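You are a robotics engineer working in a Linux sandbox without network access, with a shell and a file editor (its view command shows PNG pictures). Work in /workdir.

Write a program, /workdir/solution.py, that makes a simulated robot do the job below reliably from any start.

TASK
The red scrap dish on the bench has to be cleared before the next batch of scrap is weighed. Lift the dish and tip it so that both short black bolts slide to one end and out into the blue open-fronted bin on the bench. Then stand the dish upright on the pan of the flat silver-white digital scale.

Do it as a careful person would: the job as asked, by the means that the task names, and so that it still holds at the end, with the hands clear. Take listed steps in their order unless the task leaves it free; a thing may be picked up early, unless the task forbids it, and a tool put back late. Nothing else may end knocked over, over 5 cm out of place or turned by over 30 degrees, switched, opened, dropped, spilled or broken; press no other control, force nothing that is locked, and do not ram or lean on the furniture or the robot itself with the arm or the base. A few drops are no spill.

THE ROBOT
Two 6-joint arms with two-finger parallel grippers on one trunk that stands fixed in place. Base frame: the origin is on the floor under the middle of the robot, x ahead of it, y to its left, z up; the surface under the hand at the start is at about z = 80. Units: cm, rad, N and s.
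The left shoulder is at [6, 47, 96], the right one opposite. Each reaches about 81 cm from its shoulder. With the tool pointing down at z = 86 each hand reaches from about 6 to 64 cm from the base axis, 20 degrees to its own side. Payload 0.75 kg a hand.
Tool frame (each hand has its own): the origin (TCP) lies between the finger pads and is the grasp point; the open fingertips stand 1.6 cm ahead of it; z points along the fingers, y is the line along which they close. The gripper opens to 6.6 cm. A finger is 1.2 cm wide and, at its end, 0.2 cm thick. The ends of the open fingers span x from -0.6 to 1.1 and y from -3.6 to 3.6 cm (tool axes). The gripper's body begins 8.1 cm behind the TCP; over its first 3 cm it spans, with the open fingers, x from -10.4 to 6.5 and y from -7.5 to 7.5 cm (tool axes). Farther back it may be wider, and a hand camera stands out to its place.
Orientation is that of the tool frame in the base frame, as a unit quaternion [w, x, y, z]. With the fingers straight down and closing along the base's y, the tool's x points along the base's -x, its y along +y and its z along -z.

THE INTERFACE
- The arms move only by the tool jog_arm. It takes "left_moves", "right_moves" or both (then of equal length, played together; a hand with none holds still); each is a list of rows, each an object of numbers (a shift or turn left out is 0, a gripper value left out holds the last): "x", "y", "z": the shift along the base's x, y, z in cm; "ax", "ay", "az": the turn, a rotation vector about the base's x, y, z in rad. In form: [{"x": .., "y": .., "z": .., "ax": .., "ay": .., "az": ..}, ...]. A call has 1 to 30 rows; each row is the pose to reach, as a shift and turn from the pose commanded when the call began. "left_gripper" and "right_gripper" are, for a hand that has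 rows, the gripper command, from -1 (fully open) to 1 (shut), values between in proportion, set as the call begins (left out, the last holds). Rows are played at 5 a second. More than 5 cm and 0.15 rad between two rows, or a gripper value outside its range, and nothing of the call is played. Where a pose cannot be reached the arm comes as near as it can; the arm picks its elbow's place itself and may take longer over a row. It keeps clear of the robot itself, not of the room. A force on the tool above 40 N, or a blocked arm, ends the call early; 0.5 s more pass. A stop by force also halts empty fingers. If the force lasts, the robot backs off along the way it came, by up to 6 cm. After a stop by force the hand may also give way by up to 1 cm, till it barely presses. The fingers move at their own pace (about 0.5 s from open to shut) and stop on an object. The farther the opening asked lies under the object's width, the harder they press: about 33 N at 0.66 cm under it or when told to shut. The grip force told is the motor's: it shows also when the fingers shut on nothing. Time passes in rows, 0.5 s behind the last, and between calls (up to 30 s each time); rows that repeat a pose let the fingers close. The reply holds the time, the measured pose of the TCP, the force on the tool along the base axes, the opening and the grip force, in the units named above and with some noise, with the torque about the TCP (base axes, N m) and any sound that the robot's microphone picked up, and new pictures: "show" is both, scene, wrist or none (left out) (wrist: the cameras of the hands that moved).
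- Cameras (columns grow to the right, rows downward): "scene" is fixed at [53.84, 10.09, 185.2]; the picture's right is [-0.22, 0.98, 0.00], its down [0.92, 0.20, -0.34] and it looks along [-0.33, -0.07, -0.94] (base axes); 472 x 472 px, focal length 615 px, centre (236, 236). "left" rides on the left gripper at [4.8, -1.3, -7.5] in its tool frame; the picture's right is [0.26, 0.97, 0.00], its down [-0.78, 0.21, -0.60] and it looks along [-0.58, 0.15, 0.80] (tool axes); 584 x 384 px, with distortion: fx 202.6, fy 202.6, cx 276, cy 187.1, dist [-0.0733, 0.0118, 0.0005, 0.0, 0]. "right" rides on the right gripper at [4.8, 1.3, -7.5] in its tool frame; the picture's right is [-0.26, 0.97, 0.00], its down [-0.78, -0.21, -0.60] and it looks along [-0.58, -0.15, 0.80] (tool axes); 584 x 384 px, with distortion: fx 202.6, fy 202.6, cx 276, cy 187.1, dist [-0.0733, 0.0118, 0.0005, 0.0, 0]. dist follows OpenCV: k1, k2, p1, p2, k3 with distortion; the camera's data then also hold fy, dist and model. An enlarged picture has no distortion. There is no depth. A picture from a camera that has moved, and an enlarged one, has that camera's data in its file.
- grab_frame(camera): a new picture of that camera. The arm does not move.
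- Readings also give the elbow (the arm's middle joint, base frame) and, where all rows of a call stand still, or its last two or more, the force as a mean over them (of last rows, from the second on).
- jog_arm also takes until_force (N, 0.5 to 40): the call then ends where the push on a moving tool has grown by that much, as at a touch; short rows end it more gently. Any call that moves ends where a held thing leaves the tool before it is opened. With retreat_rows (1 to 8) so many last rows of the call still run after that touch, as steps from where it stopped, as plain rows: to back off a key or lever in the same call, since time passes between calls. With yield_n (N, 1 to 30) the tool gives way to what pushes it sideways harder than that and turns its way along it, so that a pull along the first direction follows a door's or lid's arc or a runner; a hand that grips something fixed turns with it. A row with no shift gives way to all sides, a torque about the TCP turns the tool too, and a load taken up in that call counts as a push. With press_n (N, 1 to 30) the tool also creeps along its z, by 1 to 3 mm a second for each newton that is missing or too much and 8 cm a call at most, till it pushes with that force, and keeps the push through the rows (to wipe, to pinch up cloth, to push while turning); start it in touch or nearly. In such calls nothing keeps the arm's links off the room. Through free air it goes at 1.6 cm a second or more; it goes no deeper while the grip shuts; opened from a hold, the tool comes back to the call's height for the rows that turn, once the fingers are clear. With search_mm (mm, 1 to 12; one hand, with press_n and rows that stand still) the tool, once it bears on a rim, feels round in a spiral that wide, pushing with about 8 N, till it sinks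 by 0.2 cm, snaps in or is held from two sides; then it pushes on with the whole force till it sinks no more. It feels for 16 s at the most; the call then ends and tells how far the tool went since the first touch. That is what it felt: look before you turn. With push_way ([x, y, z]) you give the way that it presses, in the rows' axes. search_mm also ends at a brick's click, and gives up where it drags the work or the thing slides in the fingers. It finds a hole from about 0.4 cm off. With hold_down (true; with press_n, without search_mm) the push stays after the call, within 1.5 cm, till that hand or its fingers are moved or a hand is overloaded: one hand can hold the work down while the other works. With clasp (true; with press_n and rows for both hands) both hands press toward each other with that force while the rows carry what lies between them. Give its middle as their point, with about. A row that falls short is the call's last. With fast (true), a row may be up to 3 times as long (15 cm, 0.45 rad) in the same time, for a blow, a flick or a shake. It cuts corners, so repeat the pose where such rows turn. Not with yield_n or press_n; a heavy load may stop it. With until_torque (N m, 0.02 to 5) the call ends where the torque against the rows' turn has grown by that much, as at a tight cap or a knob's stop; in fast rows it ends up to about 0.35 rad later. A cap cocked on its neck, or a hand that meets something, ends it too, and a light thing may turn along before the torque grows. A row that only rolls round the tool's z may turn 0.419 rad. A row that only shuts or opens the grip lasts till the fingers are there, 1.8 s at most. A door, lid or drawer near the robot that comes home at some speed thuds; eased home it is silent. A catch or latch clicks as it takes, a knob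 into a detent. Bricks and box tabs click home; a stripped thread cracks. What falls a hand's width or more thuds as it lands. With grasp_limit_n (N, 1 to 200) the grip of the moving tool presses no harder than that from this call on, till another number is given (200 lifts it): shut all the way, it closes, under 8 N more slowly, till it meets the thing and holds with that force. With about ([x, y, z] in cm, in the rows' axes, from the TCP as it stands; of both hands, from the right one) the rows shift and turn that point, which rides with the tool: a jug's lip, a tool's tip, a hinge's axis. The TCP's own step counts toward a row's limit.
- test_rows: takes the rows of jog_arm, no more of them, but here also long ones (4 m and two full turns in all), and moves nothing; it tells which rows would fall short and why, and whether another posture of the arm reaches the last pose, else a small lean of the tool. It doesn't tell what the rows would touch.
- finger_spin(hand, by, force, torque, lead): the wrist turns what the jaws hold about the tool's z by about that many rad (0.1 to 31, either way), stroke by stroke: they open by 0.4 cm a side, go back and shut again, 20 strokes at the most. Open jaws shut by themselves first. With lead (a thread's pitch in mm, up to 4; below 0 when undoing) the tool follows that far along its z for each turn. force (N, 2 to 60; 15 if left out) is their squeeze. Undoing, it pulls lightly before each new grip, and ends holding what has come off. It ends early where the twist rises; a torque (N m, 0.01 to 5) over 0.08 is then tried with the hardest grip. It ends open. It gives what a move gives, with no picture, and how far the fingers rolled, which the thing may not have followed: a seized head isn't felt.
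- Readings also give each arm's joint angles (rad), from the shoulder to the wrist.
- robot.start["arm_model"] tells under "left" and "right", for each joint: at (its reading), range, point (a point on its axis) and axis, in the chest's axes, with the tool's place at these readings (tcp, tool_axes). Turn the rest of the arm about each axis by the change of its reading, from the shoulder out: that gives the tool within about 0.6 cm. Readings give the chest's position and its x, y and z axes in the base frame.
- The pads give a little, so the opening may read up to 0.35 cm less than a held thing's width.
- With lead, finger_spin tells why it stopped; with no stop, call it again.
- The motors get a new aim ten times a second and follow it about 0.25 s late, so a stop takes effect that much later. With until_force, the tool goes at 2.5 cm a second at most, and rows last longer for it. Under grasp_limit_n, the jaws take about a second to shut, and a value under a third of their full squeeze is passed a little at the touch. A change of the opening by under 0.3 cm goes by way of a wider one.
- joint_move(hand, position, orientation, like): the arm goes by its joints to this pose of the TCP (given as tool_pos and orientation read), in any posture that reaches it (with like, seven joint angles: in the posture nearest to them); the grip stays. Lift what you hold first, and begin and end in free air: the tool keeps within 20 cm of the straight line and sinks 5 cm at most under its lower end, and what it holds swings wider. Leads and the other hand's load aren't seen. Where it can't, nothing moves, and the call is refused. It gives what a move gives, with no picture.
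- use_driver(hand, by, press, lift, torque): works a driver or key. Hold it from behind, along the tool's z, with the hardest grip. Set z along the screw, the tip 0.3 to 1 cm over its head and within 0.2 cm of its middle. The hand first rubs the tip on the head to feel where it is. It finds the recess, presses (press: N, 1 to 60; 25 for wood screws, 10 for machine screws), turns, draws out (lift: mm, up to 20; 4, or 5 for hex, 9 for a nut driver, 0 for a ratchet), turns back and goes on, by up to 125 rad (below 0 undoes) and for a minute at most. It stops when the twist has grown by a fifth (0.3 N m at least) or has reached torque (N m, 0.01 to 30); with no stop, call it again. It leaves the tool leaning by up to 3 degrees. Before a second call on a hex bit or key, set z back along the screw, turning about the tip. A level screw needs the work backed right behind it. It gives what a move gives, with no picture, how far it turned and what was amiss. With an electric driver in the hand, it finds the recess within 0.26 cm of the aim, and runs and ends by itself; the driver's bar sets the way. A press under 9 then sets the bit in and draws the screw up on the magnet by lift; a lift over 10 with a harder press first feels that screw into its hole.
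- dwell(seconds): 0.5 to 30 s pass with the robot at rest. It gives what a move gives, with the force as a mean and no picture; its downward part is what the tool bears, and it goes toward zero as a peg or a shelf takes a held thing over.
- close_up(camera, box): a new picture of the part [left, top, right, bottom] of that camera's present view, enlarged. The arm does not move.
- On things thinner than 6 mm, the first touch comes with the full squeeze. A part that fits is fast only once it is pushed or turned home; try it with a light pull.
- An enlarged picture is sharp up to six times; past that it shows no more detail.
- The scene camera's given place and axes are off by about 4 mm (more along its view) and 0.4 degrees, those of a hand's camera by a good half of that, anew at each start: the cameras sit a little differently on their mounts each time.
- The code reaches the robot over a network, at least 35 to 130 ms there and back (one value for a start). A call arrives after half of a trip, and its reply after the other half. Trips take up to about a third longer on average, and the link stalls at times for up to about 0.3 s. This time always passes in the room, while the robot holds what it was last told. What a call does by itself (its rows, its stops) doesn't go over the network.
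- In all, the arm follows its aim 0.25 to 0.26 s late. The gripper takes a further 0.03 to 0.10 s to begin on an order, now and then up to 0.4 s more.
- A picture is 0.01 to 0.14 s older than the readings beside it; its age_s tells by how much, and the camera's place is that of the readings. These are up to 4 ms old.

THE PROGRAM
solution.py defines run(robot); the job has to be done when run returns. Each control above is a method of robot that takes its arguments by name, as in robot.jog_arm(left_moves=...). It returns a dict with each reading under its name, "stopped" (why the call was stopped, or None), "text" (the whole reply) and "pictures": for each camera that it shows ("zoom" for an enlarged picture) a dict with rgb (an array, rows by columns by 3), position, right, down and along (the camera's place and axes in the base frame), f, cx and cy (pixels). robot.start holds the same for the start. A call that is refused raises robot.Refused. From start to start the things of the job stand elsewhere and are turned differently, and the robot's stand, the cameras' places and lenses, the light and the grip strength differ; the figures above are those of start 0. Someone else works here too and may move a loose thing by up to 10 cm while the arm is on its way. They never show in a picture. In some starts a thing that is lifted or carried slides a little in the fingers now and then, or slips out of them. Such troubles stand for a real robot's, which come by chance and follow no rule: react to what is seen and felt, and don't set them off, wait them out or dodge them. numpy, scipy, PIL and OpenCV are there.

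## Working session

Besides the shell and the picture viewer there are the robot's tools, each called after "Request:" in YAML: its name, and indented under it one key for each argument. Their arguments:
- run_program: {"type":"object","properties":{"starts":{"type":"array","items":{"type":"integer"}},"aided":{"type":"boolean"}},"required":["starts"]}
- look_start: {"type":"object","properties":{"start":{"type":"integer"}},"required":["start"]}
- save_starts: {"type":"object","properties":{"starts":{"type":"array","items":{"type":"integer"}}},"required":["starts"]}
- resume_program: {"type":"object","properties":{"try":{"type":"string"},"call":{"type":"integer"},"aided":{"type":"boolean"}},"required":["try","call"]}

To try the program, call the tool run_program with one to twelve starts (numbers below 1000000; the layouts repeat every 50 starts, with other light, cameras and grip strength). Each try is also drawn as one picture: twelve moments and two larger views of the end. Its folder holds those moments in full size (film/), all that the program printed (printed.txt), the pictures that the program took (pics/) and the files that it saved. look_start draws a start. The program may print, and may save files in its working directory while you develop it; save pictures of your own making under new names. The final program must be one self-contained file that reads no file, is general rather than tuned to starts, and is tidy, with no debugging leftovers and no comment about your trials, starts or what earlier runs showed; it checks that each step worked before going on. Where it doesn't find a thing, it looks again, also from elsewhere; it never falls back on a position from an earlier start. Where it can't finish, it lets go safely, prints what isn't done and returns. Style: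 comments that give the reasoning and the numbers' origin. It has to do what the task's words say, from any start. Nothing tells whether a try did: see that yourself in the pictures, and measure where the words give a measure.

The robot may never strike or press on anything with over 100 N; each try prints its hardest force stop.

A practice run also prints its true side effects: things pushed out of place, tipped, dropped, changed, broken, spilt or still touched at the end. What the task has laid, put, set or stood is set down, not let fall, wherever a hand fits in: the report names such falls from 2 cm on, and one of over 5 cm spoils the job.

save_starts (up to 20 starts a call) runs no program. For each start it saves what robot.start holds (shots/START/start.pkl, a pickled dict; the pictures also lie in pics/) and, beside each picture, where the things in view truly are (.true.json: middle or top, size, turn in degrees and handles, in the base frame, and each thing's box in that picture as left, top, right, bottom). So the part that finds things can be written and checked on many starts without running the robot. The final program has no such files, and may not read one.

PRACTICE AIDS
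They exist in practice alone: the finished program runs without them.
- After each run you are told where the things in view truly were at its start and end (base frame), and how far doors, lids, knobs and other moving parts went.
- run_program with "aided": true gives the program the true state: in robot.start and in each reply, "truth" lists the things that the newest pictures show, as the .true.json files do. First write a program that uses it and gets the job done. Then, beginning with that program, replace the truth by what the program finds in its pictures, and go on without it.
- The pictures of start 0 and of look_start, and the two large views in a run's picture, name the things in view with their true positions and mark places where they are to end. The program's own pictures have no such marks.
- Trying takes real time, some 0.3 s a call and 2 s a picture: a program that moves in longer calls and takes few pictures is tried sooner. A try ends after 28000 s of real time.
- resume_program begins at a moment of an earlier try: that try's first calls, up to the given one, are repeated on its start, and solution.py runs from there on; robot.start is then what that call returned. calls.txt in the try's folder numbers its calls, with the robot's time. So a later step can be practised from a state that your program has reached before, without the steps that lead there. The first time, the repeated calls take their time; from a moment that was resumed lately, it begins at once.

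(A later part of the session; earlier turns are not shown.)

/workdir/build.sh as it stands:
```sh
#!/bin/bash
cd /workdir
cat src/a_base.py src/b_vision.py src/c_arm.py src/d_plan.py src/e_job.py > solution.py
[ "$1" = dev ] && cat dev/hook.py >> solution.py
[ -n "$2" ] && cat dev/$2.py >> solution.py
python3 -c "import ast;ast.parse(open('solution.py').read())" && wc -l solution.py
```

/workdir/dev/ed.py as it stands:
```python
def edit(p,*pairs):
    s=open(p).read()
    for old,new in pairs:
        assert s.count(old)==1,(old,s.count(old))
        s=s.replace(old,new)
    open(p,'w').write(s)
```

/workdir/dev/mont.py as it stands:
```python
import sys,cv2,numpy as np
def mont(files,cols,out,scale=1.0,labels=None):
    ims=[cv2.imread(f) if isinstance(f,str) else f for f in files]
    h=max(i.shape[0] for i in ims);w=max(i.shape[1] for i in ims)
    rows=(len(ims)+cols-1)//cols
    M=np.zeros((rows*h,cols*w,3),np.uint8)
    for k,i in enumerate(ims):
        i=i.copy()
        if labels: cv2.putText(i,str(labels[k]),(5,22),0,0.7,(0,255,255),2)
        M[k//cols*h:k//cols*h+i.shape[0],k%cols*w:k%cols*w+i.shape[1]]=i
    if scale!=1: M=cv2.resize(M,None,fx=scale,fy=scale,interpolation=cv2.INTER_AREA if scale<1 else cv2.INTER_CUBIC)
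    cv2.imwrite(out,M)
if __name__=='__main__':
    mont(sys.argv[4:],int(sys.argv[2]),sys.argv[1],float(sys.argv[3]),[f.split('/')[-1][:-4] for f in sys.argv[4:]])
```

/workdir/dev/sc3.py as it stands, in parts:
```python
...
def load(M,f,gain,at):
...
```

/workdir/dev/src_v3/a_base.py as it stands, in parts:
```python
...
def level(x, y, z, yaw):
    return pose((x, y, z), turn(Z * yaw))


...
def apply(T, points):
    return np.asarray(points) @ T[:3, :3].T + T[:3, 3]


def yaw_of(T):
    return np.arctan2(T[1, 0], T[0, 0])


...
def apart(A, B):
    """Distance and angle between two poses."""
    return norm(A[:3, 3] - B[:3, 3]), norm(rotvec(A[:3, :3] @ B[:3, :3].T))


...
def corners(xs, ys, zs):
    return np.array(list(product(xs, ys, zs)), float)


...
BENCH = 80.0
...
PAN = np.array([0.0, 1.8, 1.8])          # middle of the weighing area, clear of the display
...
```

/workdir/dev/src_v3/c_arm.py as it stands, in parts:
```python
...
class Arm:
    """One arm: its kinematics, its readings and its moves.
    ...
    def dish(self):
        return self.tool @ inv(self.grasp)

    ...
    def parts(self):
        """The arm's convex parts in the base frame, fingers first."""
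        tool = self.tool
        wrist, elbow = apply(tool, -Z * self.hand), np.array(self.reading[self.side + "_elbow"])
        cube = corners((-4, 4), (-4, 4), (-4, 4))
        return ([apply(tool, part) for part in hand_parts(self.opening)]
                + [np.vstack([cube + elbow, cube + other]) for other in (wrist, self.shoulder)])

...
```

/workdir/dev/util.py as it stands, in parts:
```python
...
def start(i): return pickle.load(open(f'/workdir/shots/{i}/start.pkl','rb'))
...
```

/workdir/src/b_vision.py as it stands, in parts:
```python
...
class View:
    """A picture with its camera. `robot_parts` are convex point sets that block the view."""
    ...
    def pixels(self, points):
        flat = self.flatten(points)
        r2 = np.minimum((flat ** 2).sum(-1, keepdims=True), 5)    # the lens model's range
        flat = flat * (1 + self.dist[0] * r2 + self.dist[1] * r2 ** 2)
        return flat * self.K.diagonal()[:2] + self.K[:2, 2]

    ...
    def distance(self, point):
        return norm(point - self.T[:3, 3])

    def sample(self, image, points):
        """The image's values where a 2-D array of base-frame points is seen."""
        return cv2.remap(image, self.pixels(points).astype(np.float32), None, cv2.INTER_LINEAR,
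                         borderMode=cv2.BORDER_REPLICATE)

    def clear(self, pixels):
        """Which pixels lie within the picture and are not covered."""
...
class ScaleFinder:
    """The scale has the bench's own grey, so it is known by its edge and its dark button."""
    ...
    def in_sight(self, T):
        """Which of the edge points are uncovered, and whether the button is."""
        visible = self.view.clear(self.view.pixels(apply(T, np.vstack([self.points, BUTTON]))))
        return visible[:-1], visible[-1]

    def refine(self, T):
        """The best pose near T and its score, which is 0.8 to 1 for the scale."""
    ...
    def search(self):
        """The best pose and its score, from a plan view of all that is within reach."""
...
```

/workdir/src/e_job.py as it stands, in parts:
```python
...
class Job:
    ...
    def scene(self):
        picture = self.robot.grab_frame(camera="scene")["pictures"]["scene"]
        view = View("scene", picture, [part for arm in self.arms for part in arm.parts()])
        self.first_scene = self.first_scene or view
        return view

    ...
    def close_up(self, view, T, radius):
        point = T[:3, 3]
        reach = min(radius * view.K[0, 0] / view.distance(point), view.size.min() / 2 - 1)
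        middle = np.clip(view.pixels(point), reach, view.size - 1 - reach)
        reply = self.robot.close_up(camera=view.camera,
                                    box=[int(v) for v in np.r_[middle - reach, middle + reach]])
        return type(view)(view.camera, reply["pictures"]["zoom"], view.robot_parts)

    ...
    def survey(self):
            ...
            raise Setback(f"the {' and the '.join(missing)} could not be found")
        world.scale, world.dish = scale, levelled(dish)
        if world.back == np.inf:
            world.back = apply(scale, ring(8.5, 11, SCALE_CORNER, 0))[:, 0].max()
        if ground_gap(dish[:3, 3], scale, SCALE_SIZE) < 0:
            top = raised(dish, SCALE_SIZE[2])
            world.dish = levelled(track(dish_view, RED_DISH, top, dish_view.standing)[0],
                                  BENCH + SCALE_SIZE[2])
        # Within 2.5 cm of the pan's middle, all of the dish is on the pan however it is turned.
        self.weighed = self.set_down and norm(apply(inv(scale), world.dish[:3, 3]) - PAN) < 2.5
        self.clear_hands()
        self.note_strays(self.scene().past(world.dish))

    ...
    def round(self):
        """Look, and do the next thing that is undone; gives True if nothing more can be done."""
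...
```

Request:
save_starts:
  starts: [580,581,582,583,584,585,586,587,588,589,590,591,592,593,594,595,596,597,598,599]

```text
shots/580: start.pkl, pics/000_scene.true.json, pics/000_right.true.json, pics/000_left.true.json
shots/581: start.pkl, pics/000_scene.true.json, pics/000_right.true.json, pics/000_left.true.json
shots/582: start.pkl, pics/000_scene.true.json, pics/000_right.true.json, pics/000_left.true.json
shots/583: start.pkl, pics/000_scene.true.json, pics/000_right.true.json, pics/000_left.true.json
shots/584: start.pkl, pics/000_scene.true.json, pics/000_right.true.json, pics/000_left.true.json
shots/585: start.pkl, pics/000_scene.true.json, pics/000_right.true.json, pics/000_left.true.json
shots/586: start.pkl, pics/000_scene.true.json, pics/000_right.true.json, pics/000_left.true.json
shots/587: start.pkl, pics/000_scene.true.json, pics/000_right.true.json, pics/000_left.true.json
shots/588: start.pkl, pics/000_scene.true.json, pics/000_right.true.json, pics/000_left.true.json
shots/589: start.pkl, pics/000_scene.true.json, pics/000_right.true.json, pics/000_left.true.json
shots/590: start.pkl, pics/000_scene.true.json, pics/000_right.true.json, pics/000_left.true.json
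shots/591: start.pkl, pics/000_scene.true.json, pics/000_right.true.json, pics/000_left.true.json
shots/592: start.pkl, pics/000_scene.true.json, pics/000_right.true.json, pics/000_left.true.json
shots/593: start.pkl, pics/000_scene.true.json, pics/000_right.true.json, pics/000_left.true.json
shots/594: start.pkl, pics/000_scene.true.json, pics/000_right.true.json, pics/000_left.true.json
shots/595: start.pkl, pics/000_scene.true.json, pics/000_right.true.json, pics/000_left.true.json
shots/596: start.pkl, pics/000_scene.true.json, pics/000_right.true.json, pics/000_left.true.json
shots/597: start.pkl, pics/000_scene.true.json, pics/000_right.true.json, pics/000_left.true.json
shots/598: start.pkl, pics/000_scene.true.json, pics/000_right.true.json, pics/000_left.true.json
shots/599: start.pkl, pics/000_scene.true.json, pics/000_right.true.json, pics/000_left.true.json
```

```bash
cd /workdir && python3 -c "
import json;print(json.dumps(json.load(open('shots/500/pics/000_scene.true.json')))[:900])"; sed -n 1,75p src/c_arm.py
```

```text
{"time_s": 0.0, "things": [{"name": "scrap dish", "centre": [35.0, 5.0, 81.5], "size": [10.0, 8.0, 3.0], "yaw": -90.0, "tilt": 0, "foot_top_z": [80.0, 83.0], "box": [230, 267, 284, 316]}, {"name": "reject bin", "centre": [33.1, 24.4, 83.7], "size": [11.5, 16.5, 7.5], "yaw": -103.0, "tilt": 0, "foot_top_z": [80.0, 87.5], "box": [313, 207, 373, 291]}, {"name": "short reject bolt", "centre": [35.0, 6.5, 81.6], "size": [1.8, 1.5, 2.5], "yaw": -90.0, "tilt": 0, "foot_top_z": [80.4, 82.9], "box": [259, 285, 267, 293]}, {"name": "short reject bolt", "centre": [35.0, 3.5, 81.6], "size": [1.8, 1.5, 2.5], "yaw": -90.0, "tilt": 0, "foot_top_z": [80.4, 82.9], "box": [246, 290, 254, 298]}, {"name": "digital scale pan", "top": [37.8, -17.0, 81.8], "size":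 [14.6, 14.0], "yaw": -90.0}, {"name": "digital scale tare button", "centre": [27.4, -22.5, 81.9], "handles": [[27.4, -22.5, 82.1]], "moves": "slides


# ---------------------------------------------------------------- moving

FULL_OPENING = 6.6
WALL_OPENING = 2.4    # 1 cm of play on each side of the wall, and room beside the bolts
BOLT_OPENING = 4.4    # the same play for a bolt, however it lies


class Arm:
    """One arm: its kinematics, its readings and its moves.

    The joints have friction, so the tool rests up to 0.5 cm above its aim after going down
    and 1.7 cm below it after going up. Rows count from the aim, which is therefore tracked.
    """

    def __init__(self, robot, side):
        self.robot, self.side, self.reading = robot, side, robot.start
        model = robot.start["arm_model"][side]
        _, self.shoulder, _, elbow, _, wrist, _ = (np.array(model["point"])
                                                   + robot.start["chest position"])
        self.upper, self.fore = norm(elbow - self.shoulder), norm(wrist - elbow)
        self.hand = norm(np.subtract(model["tcp"], model["point"][5]))
        # The upper arm is cranked: it leans this much more than its joint reads.
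        lean_axis = np.array(model["axis"][1])
        self.crank = np.arctan2(np.cross(Z, elbow - self.shoulder) @ lean_axis,
                                (elbow - self.shoulder)[2]) - model["at"][1]
        self.sense = np.sign(model["axis"][0][2])    # the arms' yaw and roll joints are mirrored
        self.limits = np.delete(model["range"], 2, axis=0)    # the third joint is a dummy
        self.aim = self.tool
        self.grasp = None    # the tool's pose in the frame of the dish that it holds
        self.trail = []      # the way that it has carried the dish
        # At rest the hand hangs beside its shoulder with its bracket turned toward the other
        # arm: there it hides nothing of the bench, even from a scene camera behind the robot.
        outward = np.sign(self.shoulder[1])
        self.rest = level(6, 24 * outward, 106, -outward * np.pi / 2) @ pose(0, turn(Y * np.pi))

    @property
    def tool(self):
        quaternion = np.roll(self.reading[self.side + "_orientation"], -1)
        return pose(self.reading[self.side + "_tool_pos"],
                    Rotation.from_quat(quaternion).as_matrix())

    @property
    def opening(self):
        return self.reading[self.side + "_gripper_width"]

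    @property
    def upthrust(self):
        """Upward force on the tool; the joints' friction alone makes -10 to 10 N of it."""
        return self.reading[self.side + "_contact_force"][2]

    @property
    def dish(self):
        return self.tool @ inv(self.grasp)

    @property
    def holding(self):
        """Shut on the dish's wall the jaws read about 0.2 cm, on nothing 0.01."""
        return 0.07 < self.opening < 1.9 and self.reading[self.side + "_gripper_force"] > 5

    def forward(self, joints):
        """Tool poses for rows of joint angles."""
        yaw, lift, bend, roll, pitch, twist = np.asarray(joints).T
        base = spin(Z, self.sense * yaw)
        forearm = base @ spin(Y, lift + bend)
        axes = forearm @ spin(Z, self.sense * roll) @ spin(Y, pitch) @ spin(Z, self.sense * twist)
        places = (self.shoulder + self.upper * (base @ spin(Y, lift + self.crank))[:, :, 2]
                  + self.fore * forearm[:, :, 2] + self.hand * axes[:, :, 2])
        return [pose(*entry) for entry in zip(places, axes)]

    def inverse(self, poses):
        """Joint angles (elbow up, wrist bent down) and the reach to spare, for tool poses."""
        poses = np.asarray(poses)
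        wrist = poses[:, :3, 3] - self.hand * poses[:, :3, 2] - self.shoulder
```

```bash
cd /workdir && python3 - <<'EOF'
import glob,re,numpy as np
R=[]
for f in sorted(glob.glob('runs/*/log.txt')):
    if int(f[5:8])<23: continue
    t=open(f).read().split('> round')[-1]
    s=re.findall(r'find_scale \[([-\d.]+), ([-\d.]+), [\d.]+\]y(-?\d+)',t); d=re.findall(r'track dish \[([-\d.]+), ([-\d.]+), (8[12]\.\d)\]',t)
    if s and d:
        x,y,a=map(float,s[0]); a=np.radians(a); p=np.array([x-1.8*np.sin(a),y+1.8*np.cos(a)])
        R.append((round(float(np.hypot(*(np.array(d[0][:2],float)-p))),2),f[5:-8]))
R.sort(reverse=True); print(len(R),R[:8],np.median([r[0] for r in R]))
EOF
cat > dev/ex.py <<'EOF'
import sys, json, pickle, numpy as np, cv2
sys.path.insert(0,'/workdir')
import importlib.util
src=''.join(open(f'/workdir/src/{n}.py').read() for n in 'a_base b_vision c_arm d_plan e_job'.split())
import types; S=types.ModuleType('S'); sys.modules['S']=S; exec(src,S.__dict__)
from multiprocessing import Pool
def one(s):
    cv2.setNumThreads(1)
    st=pickle.load(open(f'/workdir/shots/{s}/start.pkl','rb')); rb=types.SimpleNamespace(start=st)
    arms=[S.Arm(rb,x) for x in ('left','right')]
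    v=S.View('scene',st['pictures']['scene'],[p for a in arms for p in a.parts()])
    th={t['name']:t for t in json.load(open(f'/workdir/shots/{s}/pics/000_scene.true.json'))['things']}
    o=dict(s=s,f=v.K[0,0]/v.distance(np.array([36,0,80])),elev=np.degrees(np.arccos(-v.T[2,2])))
    g=S.corners(np.linspace(27,47,21),np.linspace(-38,38,60),(80,)); g=g[v.clear(v.pixels(g))]
    c=np.stack([v.sample(v.rgb[...,k].copy(),g[None])[0] for k in range(3)],1)
    med=np.median(c,0); o.update(bench=med.mean(),clip=np.mean(c.mean(1)>250),red=med[0]/med[1],blue=med[2]/med[1])
    for side in ('left','right'):
        im=st['pictures'][side]['rgb'].astype(float)[:130]; b=im[im.mean(-1)>np.percentile(im.mean(-1),60)]; m=np.median(b,0)
        o.update({side+'_b':m.mean(),side+'_red':m[0]/m[1],side+'_blue':m[2]/m[1]})
    if 'digital scale' in th:
        T=S.level(*th['digital scale']['centre'][:2],80,np.radians(th['digital scale']['yaw'])); F=S.ScaleFinder(v)
        e,b=F.in_sight(T); T2,sc=F.refine(T); o.update(scale=sc if e.mean()>0.5 else 1.0, scale_err=S.apart(T,T2)[0], vis=e.mean(), button=bool(b), pan=float(np.median(v.sample(v.rgb.mean(-1),S.apply(T,S.corners(np.linspace(-7,7,8),np.linspace(-4,9,8),(1.8,)))[None]))))
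        px=v.pixels(S.apply(T,F.points)); o['border']=float(np.minimum(px,v.size-px).min())
    return o
if __name__=='__main__':
    with Pool(2) as p: R=p.map(one,range(500,600))
    for k,sg in [('f',1),('elev',-1),('bench',1),('clip',-1),('red',-1),('red',1),('blue',-1),('blue',1),('left_b',1),('left_b',-1),('left_red',-1),('left_blue',-1),('right_b',1),('right_red',-1),('scale',1),('scale_err',-1),('pan',1),('border',1)]:
        r=sorted([o for o in R if k in o],key=lambda o:sg*o[k]); print(k,[(o['s'],round(float(o[k]),2)) for o in r[:4]],'median %.2f'%r[len(r)//2][k])
    print('no scale in view',[o['s'] for o in R if 'scale' not in o])
    print([(o['s'],round(o['scale'],2),round(o['vis'],2),o['button']) for o in R if o.get('scale',1)<0.75])
EOF
OMP_NUM_THREADS=1 OPENBLAS_NUM_THREADS=1 python3 dev/ex.py
```

```text
68 [(1.7, '051_start34'), (1.32, '036_start303'), (0.99, '034_start257'), (0.98, '035_start327'), (0.86, '051_start87'), (0.86, '048_start3'), (0.8, '034_start275'), (0.73, '051_start89')] 0.36
f [(521, 4.24), (502, 4.28), (587, 4.3), (596, 4.31)] median 4.76
elev [(544, 24.92), (538, 23.46), (565, 23.06), (529, 22.84)] median 14.79
bench [(540, 139.38), (593, 142.75), (514, 143.42), (572, 150.66)] median 180.06
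clip [(592, 0.91), (566, 0.28), (542, 0.25), (522, 0.24)] median 0.03
red [(528, 1.07), (540, 1.06), (596, 1.06), (501, 1.06)] median 1.00
red [(517, 0.94), (585, 0.94), (566, 0.95), (594, 0.96)] median 1.00
blue [(536, 1.08), (546, 1.08), (517, 1.08), (556, 1.07)] median 1.02
blue [(532, 0.95), (513, 0.96), (542, 0.96), (589, 0.96)] median 1.02
left_b [(540, 128.67), (521, 138.67), (542, 152.67), (510, 155.0)] median 200.67
left_b [(562, 253.67), (550, 247.67), (535, 246.67), (589, 237.33)] median 200.00
left_red [(572, 1.11), (587, 1.1), (542, 1.1), (539, 1.08)] median 1.01
left_blue [(504, 1.1), (580, 1.09), (517, 1.09), (556, 1.08)] median 1.01
right_b [(571, 160.33), (513, 160.67), (540, 161.67), (530, 167.0)] median 202.67
right_red [(571, 1.08), (545, 1.06), (508, 1.06), (531, 1.06)] median 1.00
scale [(592, -0.01), (566, 0.66), (560, 0.74), (505, 0.75)] median 0.91
scale_err [(550, 2.23), (505, 1.9), (561, 1.85), (531, 1.77)] median 0.66
pan [(588, 68.37), (505, 155.21), (514, 158.03), (532, 160.79)] median 233.92
border [(523, -0.33), (597, 20.74), (574, 32.71), (539, 36.94)] median 49.52
no scale in view [507, 542, 544, 594]
[(560, np.float64(0.74), np.float64(0.53), False), (566, np.float64(0.66), np.float64(0.53), False), (592, np.float64(-0.01), np.float64(0.53), False)]
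```

```bash
cd /workdir && python3 dev/mont.py dev/m.png 4 0.75 shots/592/pics/000_scene.png shots/566/pics/000_scene.png shots/523/pics/000_scene.png shots/540/pics/000_scene.png shots/592/pics/000_right.png shots/562/pics/000_left.png shots/588/pics/000_scene.png shots/544/pics/000_scene.png; grep -n "find_scale\|track dish" runs/051_start34/log.txt | tail -4; grep -n "scene dish" runs/051_start34/log.txt | tail -1
```

```text
202:  = track dish [37.0, -16.5, 85.7]y55t2 1.00 0.1s
209:  = find_scale None 4.0s
236:  = find_scale [36.4, -16.3, 80.0]y-91t0 0.1s
237:  = track dish [36.5, -16.3, 81.8]y55t0 1.00 0.1s
238:    104 grab_frame scene dish[35.7, -16.9, 83.3]y-125t0 bin[34.6, 19.0, 83.7]y-89t0 scale[36.0, -17.0, 80.9]y-90t0 b[[37.9, 15.0, 81.2], [39.1, 20.4, 81.7]]
```

View /workdir/dev/m.png

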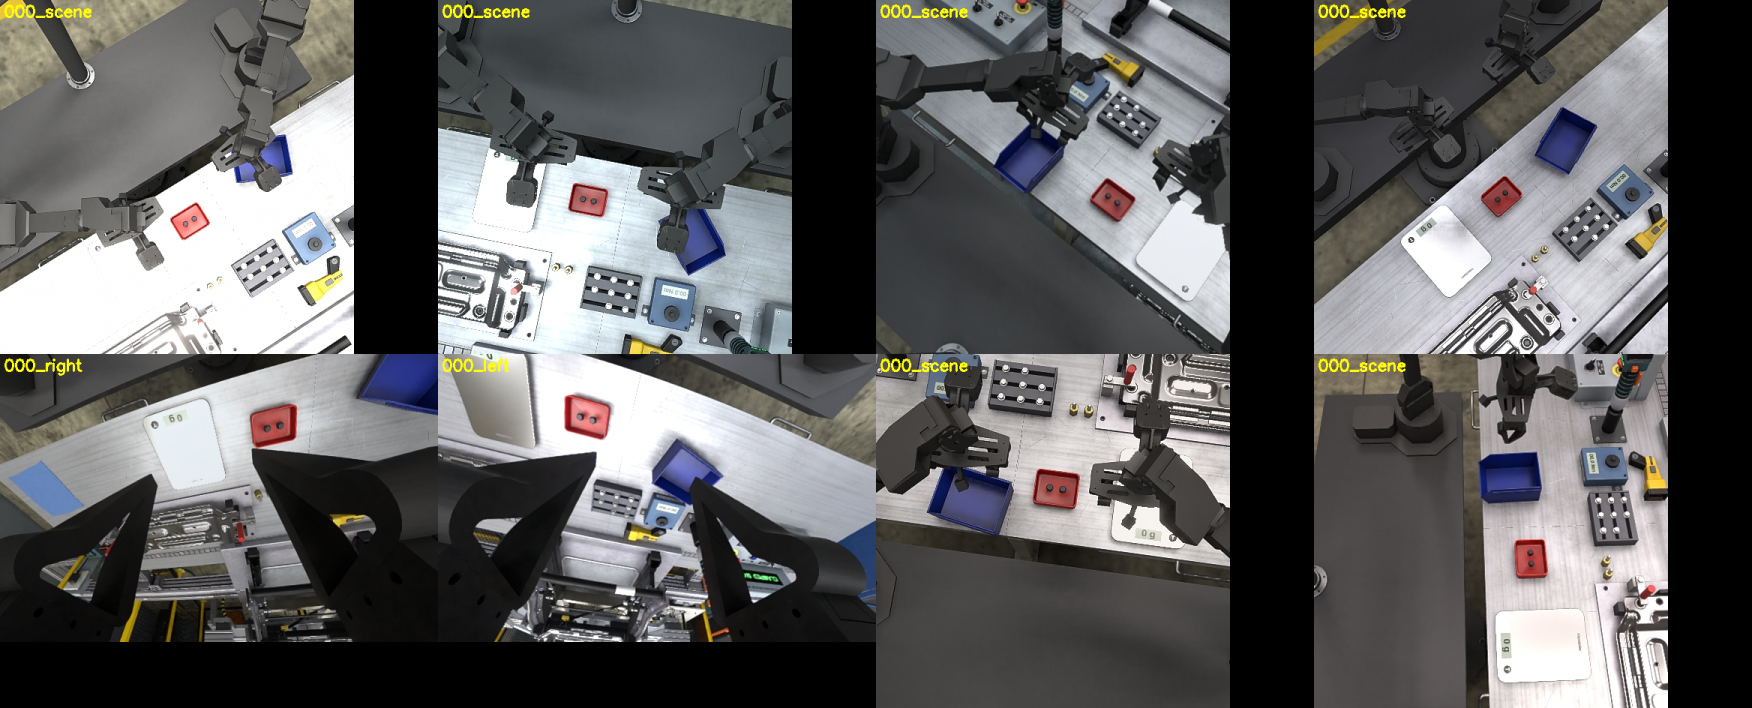

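```bash
cd /workdir && python3 - <<'EOF'
import sys; sys.path.insert(0,'dev')
from ed import edit
edit('src/e_job.py',
('''        # Within 2.5 cm of the pan's middle, all of the dish is on the pan however it is turned.
        self.weighed = self.set_down and norm(apply(inv(scale), world.dish[:3, 3]) - PAN) < 2.5
''','''        # The pan is 14 cm across and the dish's foot 11 cm from corner to corner.
        self.weighed = self.set_down and norm(apply(inv(scale), world.dish[:3, 3]) - PAN) < 1.5
'''))
EOF
cat > dev/zs.py <<'EOF'

_sv = Job.survey
def _sv2(self):
    if not getattr(self, 'zoomed', 0):
        self.zoomed = 1
        t = self.robot.last.get('digital scale')
        if t: self.close_up(self.scene(), level(*t['centre'][:2], BENCH, 0), 17)
    return _sv(self)
Job.survey = _sv2
EOF
./build.sh dev zs
```

```text
1635 solution.py
```

Request:
run_program:
  starts: [592,566,523,540,562]
  aided: true

```text
start 592: the program ran to its end; ended at 246 s after 162 calls; force stops 0; side effects: none; picture: runs/061_start592/film.png
truly, at the start (base frame, cm): scrap dish middle [35.0, 5.0, 81.5], turned -90.0 degrees; reject bin middle [30.5, 32.6, 83.7], turned -23.0 degrees; short reject bolt middle [35.0, 6.5, 81.6], turned -90.0 degrees; short reject bolt middle [35.0, 3.5, 81.6], turned -90.0 degrees; digital scale pan top [37.8, -17.0, 81.8], turned -90.0 degrees; digital scale middle [36.0, -17.0, 80.9], turned -90.0 degrees; digital scale tare button middle [27.4, -22.5, 81.9], slid to -0.0 (shut 0.0, open 0.2); left nest clamp middle [60.5, -6.9, 88.2], turned to 0.0 degrees (shut 0.0, open 100.0); flange bolt middle [54.5, 20.5, 82.6], turned -90.0 degrees; flange bolt middle [54.5, 16.0, 82.6], turned -67.0 degrees; direction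 switch middle [61.4, 44.0, 107.5], slid to 0.0 (shut 0.0, open 1.2); alignment pin middle [54.5, 0.0, 82.7], turned -70.0 degrees; flange bolt middle [54.5, 11.5, 82.6], turned -44.0 degrees; alignment pin middle [54.5, 3.5, 82.7], turned -90.0 degrees; battery pack middle [62.0, 47.0, 111.9], turned -90.0 degrees; flange bolt middle [58.0, 20.5, 82.6], turned -21.0 degrees
truly, at the end (base frame, cm): scrap dish middle [37.8, -16.6, 83.3], turned -89.0 degrees; reject bin middle [30.5, 32.6, 83.7], turned -23.0 degrees; short reject bolt middle [32.6, 35.7, 81.2], turned 139.0 degrees; short reject bolt middle [32.4, 27.2, 81.7], turned 86.0 degrees; digital scale pan top [37.8, -17.0, 81.8], turned -90.0 degrees; digital scale tare button middle [27.4, -22.5, 81.9], slid to -0.0 (shut 0.0, open 0.2); digital scale middle [36.0, -17.0, 80.9], turned -90.0 degrees
truly, parts that move: digital scale tare button slides from 0 (shut) to 2 (open) mm: -0 at the start, -0 to -0 on the way, -0 at the end; left nest clamp turns from 0 (shut) to 100 (open) degrees: 0 at the start, 0 to 0 on the way, 0 at the end; direction switch slides from 0 (shut) to 12 (open) mm: 0 at the start, 0 to 0 on the way, 0 at the end; test bolt turns from 0 (shut) to 790 (open) degrees: 0 at the start, 0 to 0 on the way, 0 at the end; right bench drawer slides from 0 (shut) to 330 (open) mm: 0 at the start, 0 to 0 on the way, 0 at the end; right nest clamp turns from 0 (shut) to 100 (open) degrees: 0 at the start, 0 to 0 on the way, 0 at the end; left bench drawer slides from 0 (shut) to 330 (open) mm: 0 at the start, 0 to 0 on the way, 0 at the end
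Setback: the bin or the scale has been moved.
Setback: the dish is not in the fingers.
Done: both bolts are in the bin and the dish stands on the scale.

start 566: the program ran to its end; ended at 137 s after 103 calls; force stops 0; side effects: none; picture: runs/061_start566/film.png
truly, at the start (base frame, cm): scrap dish middle [35.0, 0.0, 81.5], turned -90.0 degrees; reject bin middle [39.7, 29.7, 83.7], turned 129.0 degrees; short reject bolt middle [35.0, 1.5, 81.6], turned -90.0 degrees; short reject bolt middle [35.0, -1.5, 81.6], turned -90.0 degrees; digital scale pan top [37.8, -22.0, 81.8], turned -90.0 degrees; digital scale middle [36.0, -22.0, 80.9], turned -90.0 degrees; digital scale tare button middle [27.4, -27.5, 81.9], slid to -0.0 (shut 0.0, open 0.2); direction switch middle [61.4, 39.0, 107.5], slid to 0.0 (shut 0.0, open 1.2); flange bolt middle [54.5, 15.5, 82.6], turned -90.0 degrees; flange bolt middle [54.5, 11.0, 82.6], turned -67.0 degrees; battery pack middle [62.0, 42.0, 111.9], turned -90.0 degrees; flange bolt middle [54.5, 6.5, 82.6], turned -44.0 degrees; flange bolt middle [58.0, 15.5, 82.6], turned -21.0 degrees; left nest clamp middle [60.5, -11.9, 88.2], turned to 0.0 degrees (shut 0.0, open 100.0); alignment pin middle [54.5, -5.0, 82.7], turned -70.0 degrees; flange bolt middle [58.0, 11.0, 82.6], turned 2.0 degrees
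truly, at the end (base frame, cm): scrap dish middle [37.5, -22.1, 83.3], turned -85.0 degrees; reject bin middle [39.6, 29.6, 83.7], turned 129.0 degrees; short reject bolt middle [39.6, 31.4, 81.7], turned -143.0 degrees; short reject bolt middle [45.3, 30.3, 81.4], turned 69.0 degrees; digital scale pan top [37.8, -22.0, 81.8], turned -90.0 degrees; digital scale tare button middle [27.4, -27.5, 81.9], slid to -0.0 (shut 0.0, open 0.2); digital scale middle [36.0, -22.0, 80.9], turned -90.0 degrees
truly, parts that move: digital scale tare button slides from 0 (shut) to 2 (open) mm: -0 at the start, -0 to -0 on the way, -0 at the end; direction switch slides from 0 (shut) to 12 (open) mm: 0 at the start, 0 to 0 on the way, 0 at the end; left nest clamp turns from 0 (shut) to 100 (open) degrees: 0 at the start, 0 to 0 on the way, 0 at the end; test bolt turns from 0 (shut) to 790 (open) degrees: 0 at the start, 0 to 0 on the way, 0 at the end; scanner trigger slides from 0 (shut) to 4 (open) mm: -0 at the start, -0 to -0 on the way, -0 at the end; right bench drawer slides from 0 (shut) to 330 (open) mm: 0 at the start, 0 to 0 on the way, 0 at the end
Done: both bolts are in the bin and the dish stands on the scale.

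start 523: the program ran to its end; ended at 137 s after 112 calls; force stops 0; side effects: none; picture: runs/061_start523/film.png
truly, at the start (base frame, cm): scrap dish middle [35.0, -5.0, 81.5], turned -90.0 degrees; reject bin middle [29.3, 19.5, 83.7], turned -91.0 degrees; short reject bolt middle [35.0, -3.5, 81.6], turned -90.0 degrees; short reject bolt middle [35.0, -6.5, 81.6], turned -90.0 degrees; digital scale pan top [37.8, -27.0, 81.8], turned -90.0 degrees; digital scale middle [36.0, -27.0, 80.9], turned -90.0 degrees; digital scale tare button middle [27.4, -32.5, 81.9], slid to -0.0 (shut 0.0, open 0.2); flange bolt middle [54.5, 10.5, 82.6], turned -90.0 degrees; flange bolt middle [54.5, 6.0, 82.6], turned -67.0 degrees; left nest clamp middle [60.5, -16.9, 88.2], turned to 0.0 degrees (shut 0.0, open 100.0); flange bolt middle [54.5, 1.5, 82.6], turned -44.0 degrees; direction switch middle [61.4, 34.0, 107.5], slid to 0.0 (shut 0.0, open 1.2); alignment pin middle [54.5, -10.0, 82.7], turned -70.0 degrees; flange bolt middle [58.0, 10.5, 82.6], turned -21.0 degrees; flange bolt middle [58.0, 6.0, 82.6], turned 2.0 degrees; alignment pin middle [54.5, -6.5, 82.7], turned -90.0 degrees
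truly, at the end (base frame, cm): scrap dish middle [38.3, -26.8, 83.3], turned -92.0 degrees; reject bin middle [29.3, 19.5, 83.7], turned -91.0 degrees; short reject bolt middle [32.0, 19.3, 81.2], turned 103.0 degrees; short reject bolt middle [26.5, 15.9, 81.2], turned 47.0 degrees; digital scale pan top [37.8, -27.0, 81.8], turned -90.0 degrees; digital scale tare button middle [27.4, -32.5, 81.9], slid to -0.0 (shut 0.0, open 0.2); digital scale middle [36.0, -27.0, 80.9], turned -90.0 degrees
truly, parts that move: digital scale tare button slides from 0 (shut) to 2 (open) mm: -0 at the start, -0 to -0 on the way, -0 at the end; left nest clamp turns from 0 (shut) to 100 (open) degrees: 0 at the start, 0 to 0 on the way, 0 at the end; direction switch slides from 0 (shut) to 12 (open) mm: 0 at the start, 0 to 0 on the way, 0 at the end; test bolt turns from 0 (shut) to 790 (open) degrees: 0 at the start, 0 to 0 on the way, 0 at the end; right bench drawer slides from 0 (shut) to 330 (open) mm: 0 at the start, 0 to 0 on the way, 0 at the end
Done: both bolts are in the bin and the dish stands on the scale.

start 540: the program ran to its end; ended at 175 s after 142 calls; force stops 0; side effects: none; picture: runs/061_start540/film.png
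truly, at the start (base frame, cm): scrap dish middle [45.0, -10.0, 81.5], turned -90.0 degrees; reject bin middle [45.7, 14.6, 83.7], turned 17.0 degrees; short reject bolt middle [45.0, -8.5, 81.6], turned -90.0 degrees; short reject bolt middle [45.0, -11.5, 81.6], turned -90.0 degrees; digital scale pan top [47.8, -32.0, 81.8], turned -90.0 degrees; digital scale tare button middle [37.4, -37.5, 81.9], slid to -0.0 (shut 0.0, open 0.2); digital scale middle [46.0, -32.0, 80.9], turned -90.0 degrees
truly, at the end (base frame, cm): scrap dish middle [47.7, -32.0, 83.3], turned -92.0 degrees; reject bin middle [45.6, 14.6, 83.7], turned 17.0 degrees; short reject bolt middle [42.8, 12.1, 81.2], turned -172.0 degrees; short reject bolt middle [47.1, 18.8, 81.4], turned -138.0 degrees; digital scale pan top [47.8, -32.0, 81.8], turned -90.0 degrees; digital scale tare button middle [37.4, -37.5, 81.9], slid to -0.0 (shut 0.0, open 0.2)
truly, parts that move: digital scale tare button slides from 0 (shut) to 2 (open) mm: -0 at the start, -0 to -0 on the way, -0 at the end; left nest clamp turns from 0 (shut) to 100 (open) degrees: 0 at the start, 0 to 0 on the way, 0 at the end; test bolt turns from 0 (shut) to 790 (open) degrees: 0 at the start, 0 to 0 on the way, 0 at the end; scanner trigger slides from 0 (shut) to 4 (open) mm: -0 at the start, -0 to -0 on the way, -0 at the end; right bench drawer slides from 0 (shut) to 330 (open) mm: 0 at the start, 0 to 0 on the way, 0 at the end
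Done: both bolts are in the bin and the dish stands on the scale.

start 562: the program ran to its end; ended at 126 s after 105 calls; force stops 0; side effects: none; picture: runs/061_start562/film.png
truly, at the start (base frame, cm): scrap dish middle [35.0, 5.0, 81.5], turned -90.0 degrees; reject bin middle [41.9, 33.8, 83.7], turned 163.0 degrees; short reject bolt middle [35.0, 6.5, 81.6], turned -90.0 degrees; short reject bolt middle [35.0, 3.5, 81.6], turned -90.0 degrees; digital scale pan top [37.8, -17.0, 81.8], turned -90.0 degrees; digital scale middle [36.0, -17.0, 80.9], turned -90.0 degrees; digital scale tare button middle [27.4, -22.5, 81.9], slid to -0.0 (shut 0.0, open 0.2); flange bolt middle [54.5, 20.5, 82.6], turned -90.0 degrees; flange bolt middle [54.5, 16.0, 82.6], turned -67.0 degrees; flange bolt middle [54.5, 11.5, 82.6], turned -44.0 degrees; left nest clamp middle [60.5, -6.9, 88.2], turned to 0.0 degrees (shut 0.0, open 100.0); alignment pin middle [54.5, 0.0, 82.7], turned -70.0 degrees; direction switch middle [61.4, 44.0, 107.5], slid to 0.0 (shut 0.0, open 1.2); flange bolt middle [58.0, 20.5, 82.6], turned -21.0 degrees; flange bolt middle [58.0, 16.0, 82.6], turned 2.0 degrees; alignment pin middle [54.5, 3.5, 82.7], turned -90.0 degrees
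truly, at the end (base frame, cm): scrap dish middle [37.6, -16.7, 83.3], turned -91.0 degrees; reject bin middle [41.9, 33.8, 83.7], turned 163.0 degrees; short reject bolt middle [43.6, 35.2, 81.2], turned 95.0 degrees; short reject bolt middle [40.0, 30.9, 81.2], turned -32.0 degrees; digital scale pan top [37.8, -17.0, 81.8], turned -90.0 degrees; digital scale tare button middle [27.4, -22.5, 81.9], slid to -0.0 (shut 0.0, open 0.2); digital scale middle [36.0, -17.0, 80.9], turned -90.0 degrees
truly, parts that move: digital scale tare button slides from 0 (shut) to 2 (open) mm: -0 at the start, -0 to -0 on the way, -0 at the end; left nest clamp turns from 0 (shut) to 100 (open) degrees: 0 at the start, 0 to 0 on the way, 0 at the end; direction switch slides from 0 (shut) to 12 (open) mm: 0 at the start, 0 to 0 on the way, 0 at the end; test bolt turns from 0 (shut) to 790 (open) degrees: 0 at the start, 0 to 0 on the way, 0 at the end; nutrunner trigger slides from 0 (shut) to 6 (open) mm: -0 at the start, -0 to -0 on the way, -0 at the end; right bench drawer slides from 0 (shut) to 330 (open) mm: 0 at the start, 0 to 0 on the way, 0 at the end
Done: both bolts are in the bin and the dish stands on the scale.
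```

```bash
cd /workdir && grep -n -E "^> |!!!|measure_hold|stopped|find_scale|search|strays|bolts_in|heard|find_standing|_moved True" runs/061_start592/log.txt | sed -E 's/, /,/g' | awk -F: '{k=$2; sub(/ [0-9.]+s$/,"",k); if (k!=last && k !~ /note_strays \[\]/) print; last=k}' | cut -c1-110; ls runs/061_start592/pics/*.png | xargs -n1 basename | head -14 | tr '\n' ' '; P=runs/061_start592/pics; python3 dev/mont.py dev/m.png 3 0.9 $P/004_scene.png $P/005_zoom.png $P/007_zoom.png $(ls $P/*_zoom.png | tail -1) $(ls $P/*_scene.png | tail -1) $(ls $P/*_right.png | tail -1)
```

```text
1:> round
7:  = find_standing dish [35.0,4.7,80.0]y90t0 1.00 0.1s
9:  = bolts_in_dish [[34.8,6.2,81.6]] 0.2s
10:  = find_standing bin [30.5,32.2,80.0]y-24t0 1.00 0.3s
11:  = search None 0.00 2.3s
12:  = find_scale None 2.3s
15:  = search None 0.00 6.4s
16:  = find_scale None 6.4s
20:  = search None 0.00 2.6s
21:  = find_scale None 2.6s
25:  = search None 0.00 7.3s
26:  = find_scale None 7.3s
30:  = search [36.8,-16.2,80.0]y-89t0 0.95 3.6s
31:  = find_scale [36.8,-16.2,80.0]y-89t0 3.7s
36:> take left
52:  = find_scale [35.5,-17.2,80.0]y-88t0 0.2s
53:  = scale_moved True 0.2s
56:!!! the bin or the scale has been moved
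57:> round
61:  = find_standing dish [35.0,4.7,80.0]y90t0 1.00 0.1s
63:  = bolts_in_dish [[34.8,6.2,81.6]] 0.2s
64:  = find_standing bin [30.5,32.2,80.0]y-24t0 1.00 0.3s
65:  = find_scale [35.6,-17.3,80.0]y-89t0 0.2s
69:> take left
85:  = find_scale [35.6,-17.3,80.0]y-89t0 0.2s
96:!!! the dish is not in the fingers
97:> round
102:  = find_standing dish [34.5,5.3,80.0]y90t0 1.00 0.1s
104:  = bolts_in_dish [] 0.2s
105:  = find_standing bin [30.5,32.2,80.0]y-24t0 1.00 0.4s
106:  = find_scale [35.6,-17.3,80.0]y-89t0 0.2s
110:> count_binned
114:  = bolts_in_bin [] 0.3s
121:> fetch_stray
122:> take left
138:  = find_scale [35.6,-17.3,80.0]y-89t0 0.2s
150:  = measure_hold [2.0,-3.7,2.5] lean -31 roll -3 twist -0 0.2s
157:> tip left
160:  = measure_hold [2.3,-3.6,2.7] lean -32 roll -4 twist -0 0.1s
171:  = measure_hold [1.8,-3.7,2.5] lean -31 roll -2 twist 0 0.1s
186:    89 l 17 t 154.0 [27.08,37.09,95.31] F [-9.4,-4.1,4.6] q [0.96,1.91,-2.79] w 0.21 26.5  ['heard: thud']
191:  = measure_hold [2.4,-3.6,2.6] lean -31 roll -3 twist -0 0.2s
192:  = bolts_in_dish [] 0.1s
193:> stand left
197:  = find_scale [35.6,-17.3,80.0]y-89t0 0.2s
204:  = measure_hold [2.4,-3.7,2.7] lean -35 roll -3 twist -0 0.2s
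208:  = find_scale [35.6,-17.3,80.0]y-89t0 0.2s
219:  = find_scale [35.6,-17.3,80.0]y-89t0 0.2s
223:> lower left
242:> round
246:  = find_standing dish [35.5,4.0,80.0]y99t0 1.00 0.1s
248:  = bolts_in_dish [] 0.2s
249:  = find_standing bin [30.5,32.2,80.0]y-24t0 1.00 0.3s
250:  = find_scale [35.6,-17.3,80.0]y-89t0 0.2s
254:> count_binned
258:  = bolts_in_bin [[32.5,35.4,81.2],[32.2,27.0,81.2]] 0.2s
259:> take right
272:  = search None 0.00 2.0s
273:  = find_scale None 2.2s
284:  = measure_hold [-1.3,3.6,2.6] lean 30 roll -0 twist 0 0.1s
286:> stand right
290:  = search None 0.00 2.2s
291:  = find_scale None 2.4s
298:  = measure_hold [-1.4,3.6,3.6] lean 33 roll -1 twist 0 0.2s
302:  = search None 0.00 1.7s
303:  = find_scale None 1.9s
314:  = search None 0.00 1.5s
315:  = find_scale None 1.7s
319:> lower right
331:> round
335:  = find_standing dish [37.8,-17.0,80.0]y90t0 1.00 0.1s
337:  = bolts_in_dish [] 0.2s
338:  = find_standing bin [30.5,32.2,80.0]y-24t0 1.00 0.3s
339:  = find_scale [35.5,-17.2,80.0]y-89t0 0.2s
000_left.png 000_right.png 000_scene.png 004_scene.png 005_zoom.png 006_scene.png 007_zoom.png 010_left.png 014_left.png 018_right.png 022_right.png 025_scene.png 028_left.png 030_left.png xargs: basename: terminated by signal 13
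```

View /workdir/dev/m.png

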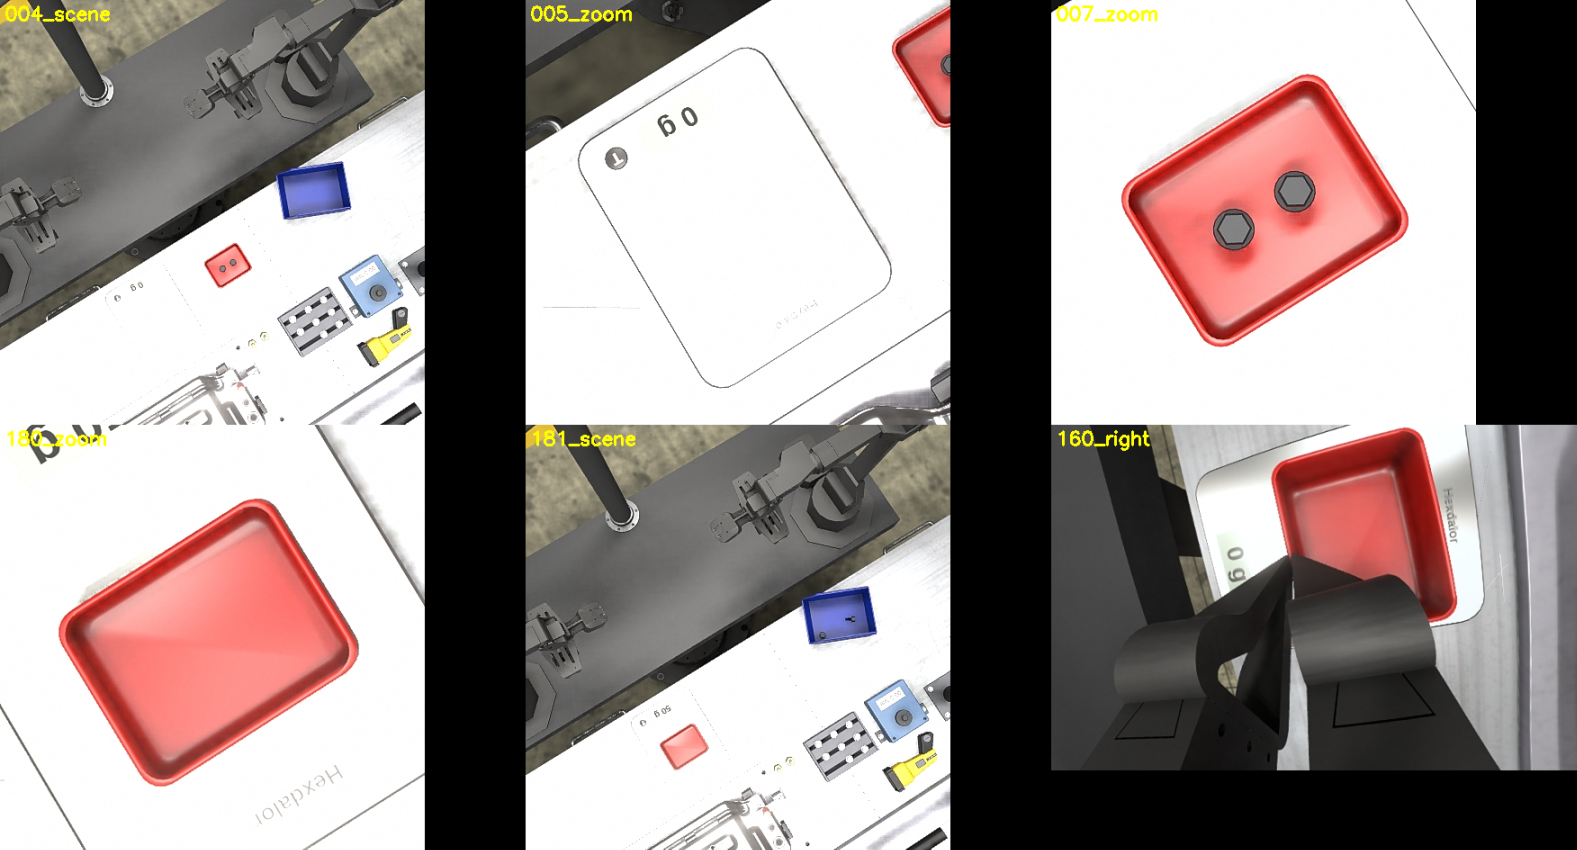

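```bash
cd /workdir && cat > dev/sc4.py <<'EOF'
import sys, json, glob, numpy as np, cv2, types
sys.path.insert(0,'/workdir/dev')
from ex import S
def load(f):
    p=json.load(open(f[:-4]+'.json')); p['rgb']=cv2.imread(f)[...,::-1].copy(); return p
for s in (592,566,523,540,562):
    f=f'/workdir/runs/061_start{s}/pics/005_zoom.png'
    try: p=load(f)
    except Exception as e: print(s,e); continue
    for sigma in (0,1.2):
        out=[]
        for dx,dy in ((0,0),(.1,.1),(.2,.2),(.3,.3),(.1,.3)):
            q=dict(p,position=np.add(p['position'],(dx,dy,0)))
            if sigma: q['rgb']=cv2.GaussianBlur(p['rgb'],(0,0),sigma)
            T,sc=S.ScaleFinder(S.View('scene',q,[])).search()
            out.append('%.2f%s'%(sc,None if T is None else np.round([T[0,3]-dx,T[1,3]-dy,S.yaw_of(T)/S.DEG],1).tolist()))
        print(s,sigma,' '.join(out).replace(', ',','))
EOF
OMP_NUM_THREADS=1 python3 dev/sc4.py
python3 - <<'EOF'
import cv2,numpy as np
im=cv2.imread('/workdir/runs/061_start592/pics/007_zoom.png')[...,::-1]
print(im[255,202],im[212,270],im[300,200],im[180,300])
EOF
```

```text
592 0 1.00[35.6,-17.3,-90.2] 1.00[35.6,-17.2,-89.7] 1.00[35.6,-17.3,-89.7] 1.00[35.6,-17.1,-89.5] 1.00[35.5,-17.3,-90.0]
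592 1.2 1.00[35.6,-17.3,-89.9] 1.00[35.6,-17.2,-89.5] 1.00[35.6,-17.3,-89.9] 1.00[35.6,-17.2,-89.6] 1.00[35.6,-17.2,-89.6]
566 0 0.98[35.6,-22.7,-89.8] 0.99[35.7,-22.7,-90.0] 0.99[35.7,-22.7,-90.1] 0.99[35.7,-22.7,-90.3] 0.99[35.7,-22.7,-90.1]
566 1.2 0.98[35.6,-22.8,-90.4] 0.98[35.6,-22.8,-90.6] 0.98[35.6,-22.8,-90.4] 0.98[35.7,-22.7,-90.5] 0.98[35.6,-22.8,-90.4]
523 0 0.99[35.5,-27.4,-89.7] 0.99[35.4,-27.1,-88.9] 0.99[35.5,-27.2,-89.6] 0.99[35.5,-27.4,-89.9] 0.99[35.4,-27.2,-88.7]
523 1.2 0.98[35.5,-27.3,-89.9] 0.98[35.5,-27.3,-90.0] 0.98[35.4,-27.3,-90.1] 0.98[35.5,-27.3,-90.2] 0.98[35.5,-27.3,-90.0]
540 0 0.98[46.2,-32.0,-89.7] 0.98[46.3,-32.1,-90.1] 0.98[46.3,-32.1,-89.9] 0.98[46.2,-32.0,-89.7] 0.98[46.3,-32.1,-90.0]
540 1.2 0.97[46.2,-32.1,-90.2] 0.96[46.2,-32.0,-90.4] 0.97[46.2,-32.1,-90.3] 0.97[46.2,-32.1,-90.1] 0.97[46.2,-32.1,-90.3]
562 0 0.99[36.0,-17.3,-89.1] 0.99[36.1,-17.3,-88.9] 0.99[36.0,-17.3,-88.7] 0.99[36.0,-17.3,-89.0] 0.99[36.0,-17.4,-89.1]
562 1.2 0.98[36.0,-17.4,-89.3] 0.98[36.0,-17.4,-89.3] 0.98[36.0,-17.4,-89.6] 0.98[36.0,-17.4,-89.4] 0.98[36.0,-17.4,-89.6]
[131 130 131] [130 130 130] [255 115 110] [255 140 134]
```

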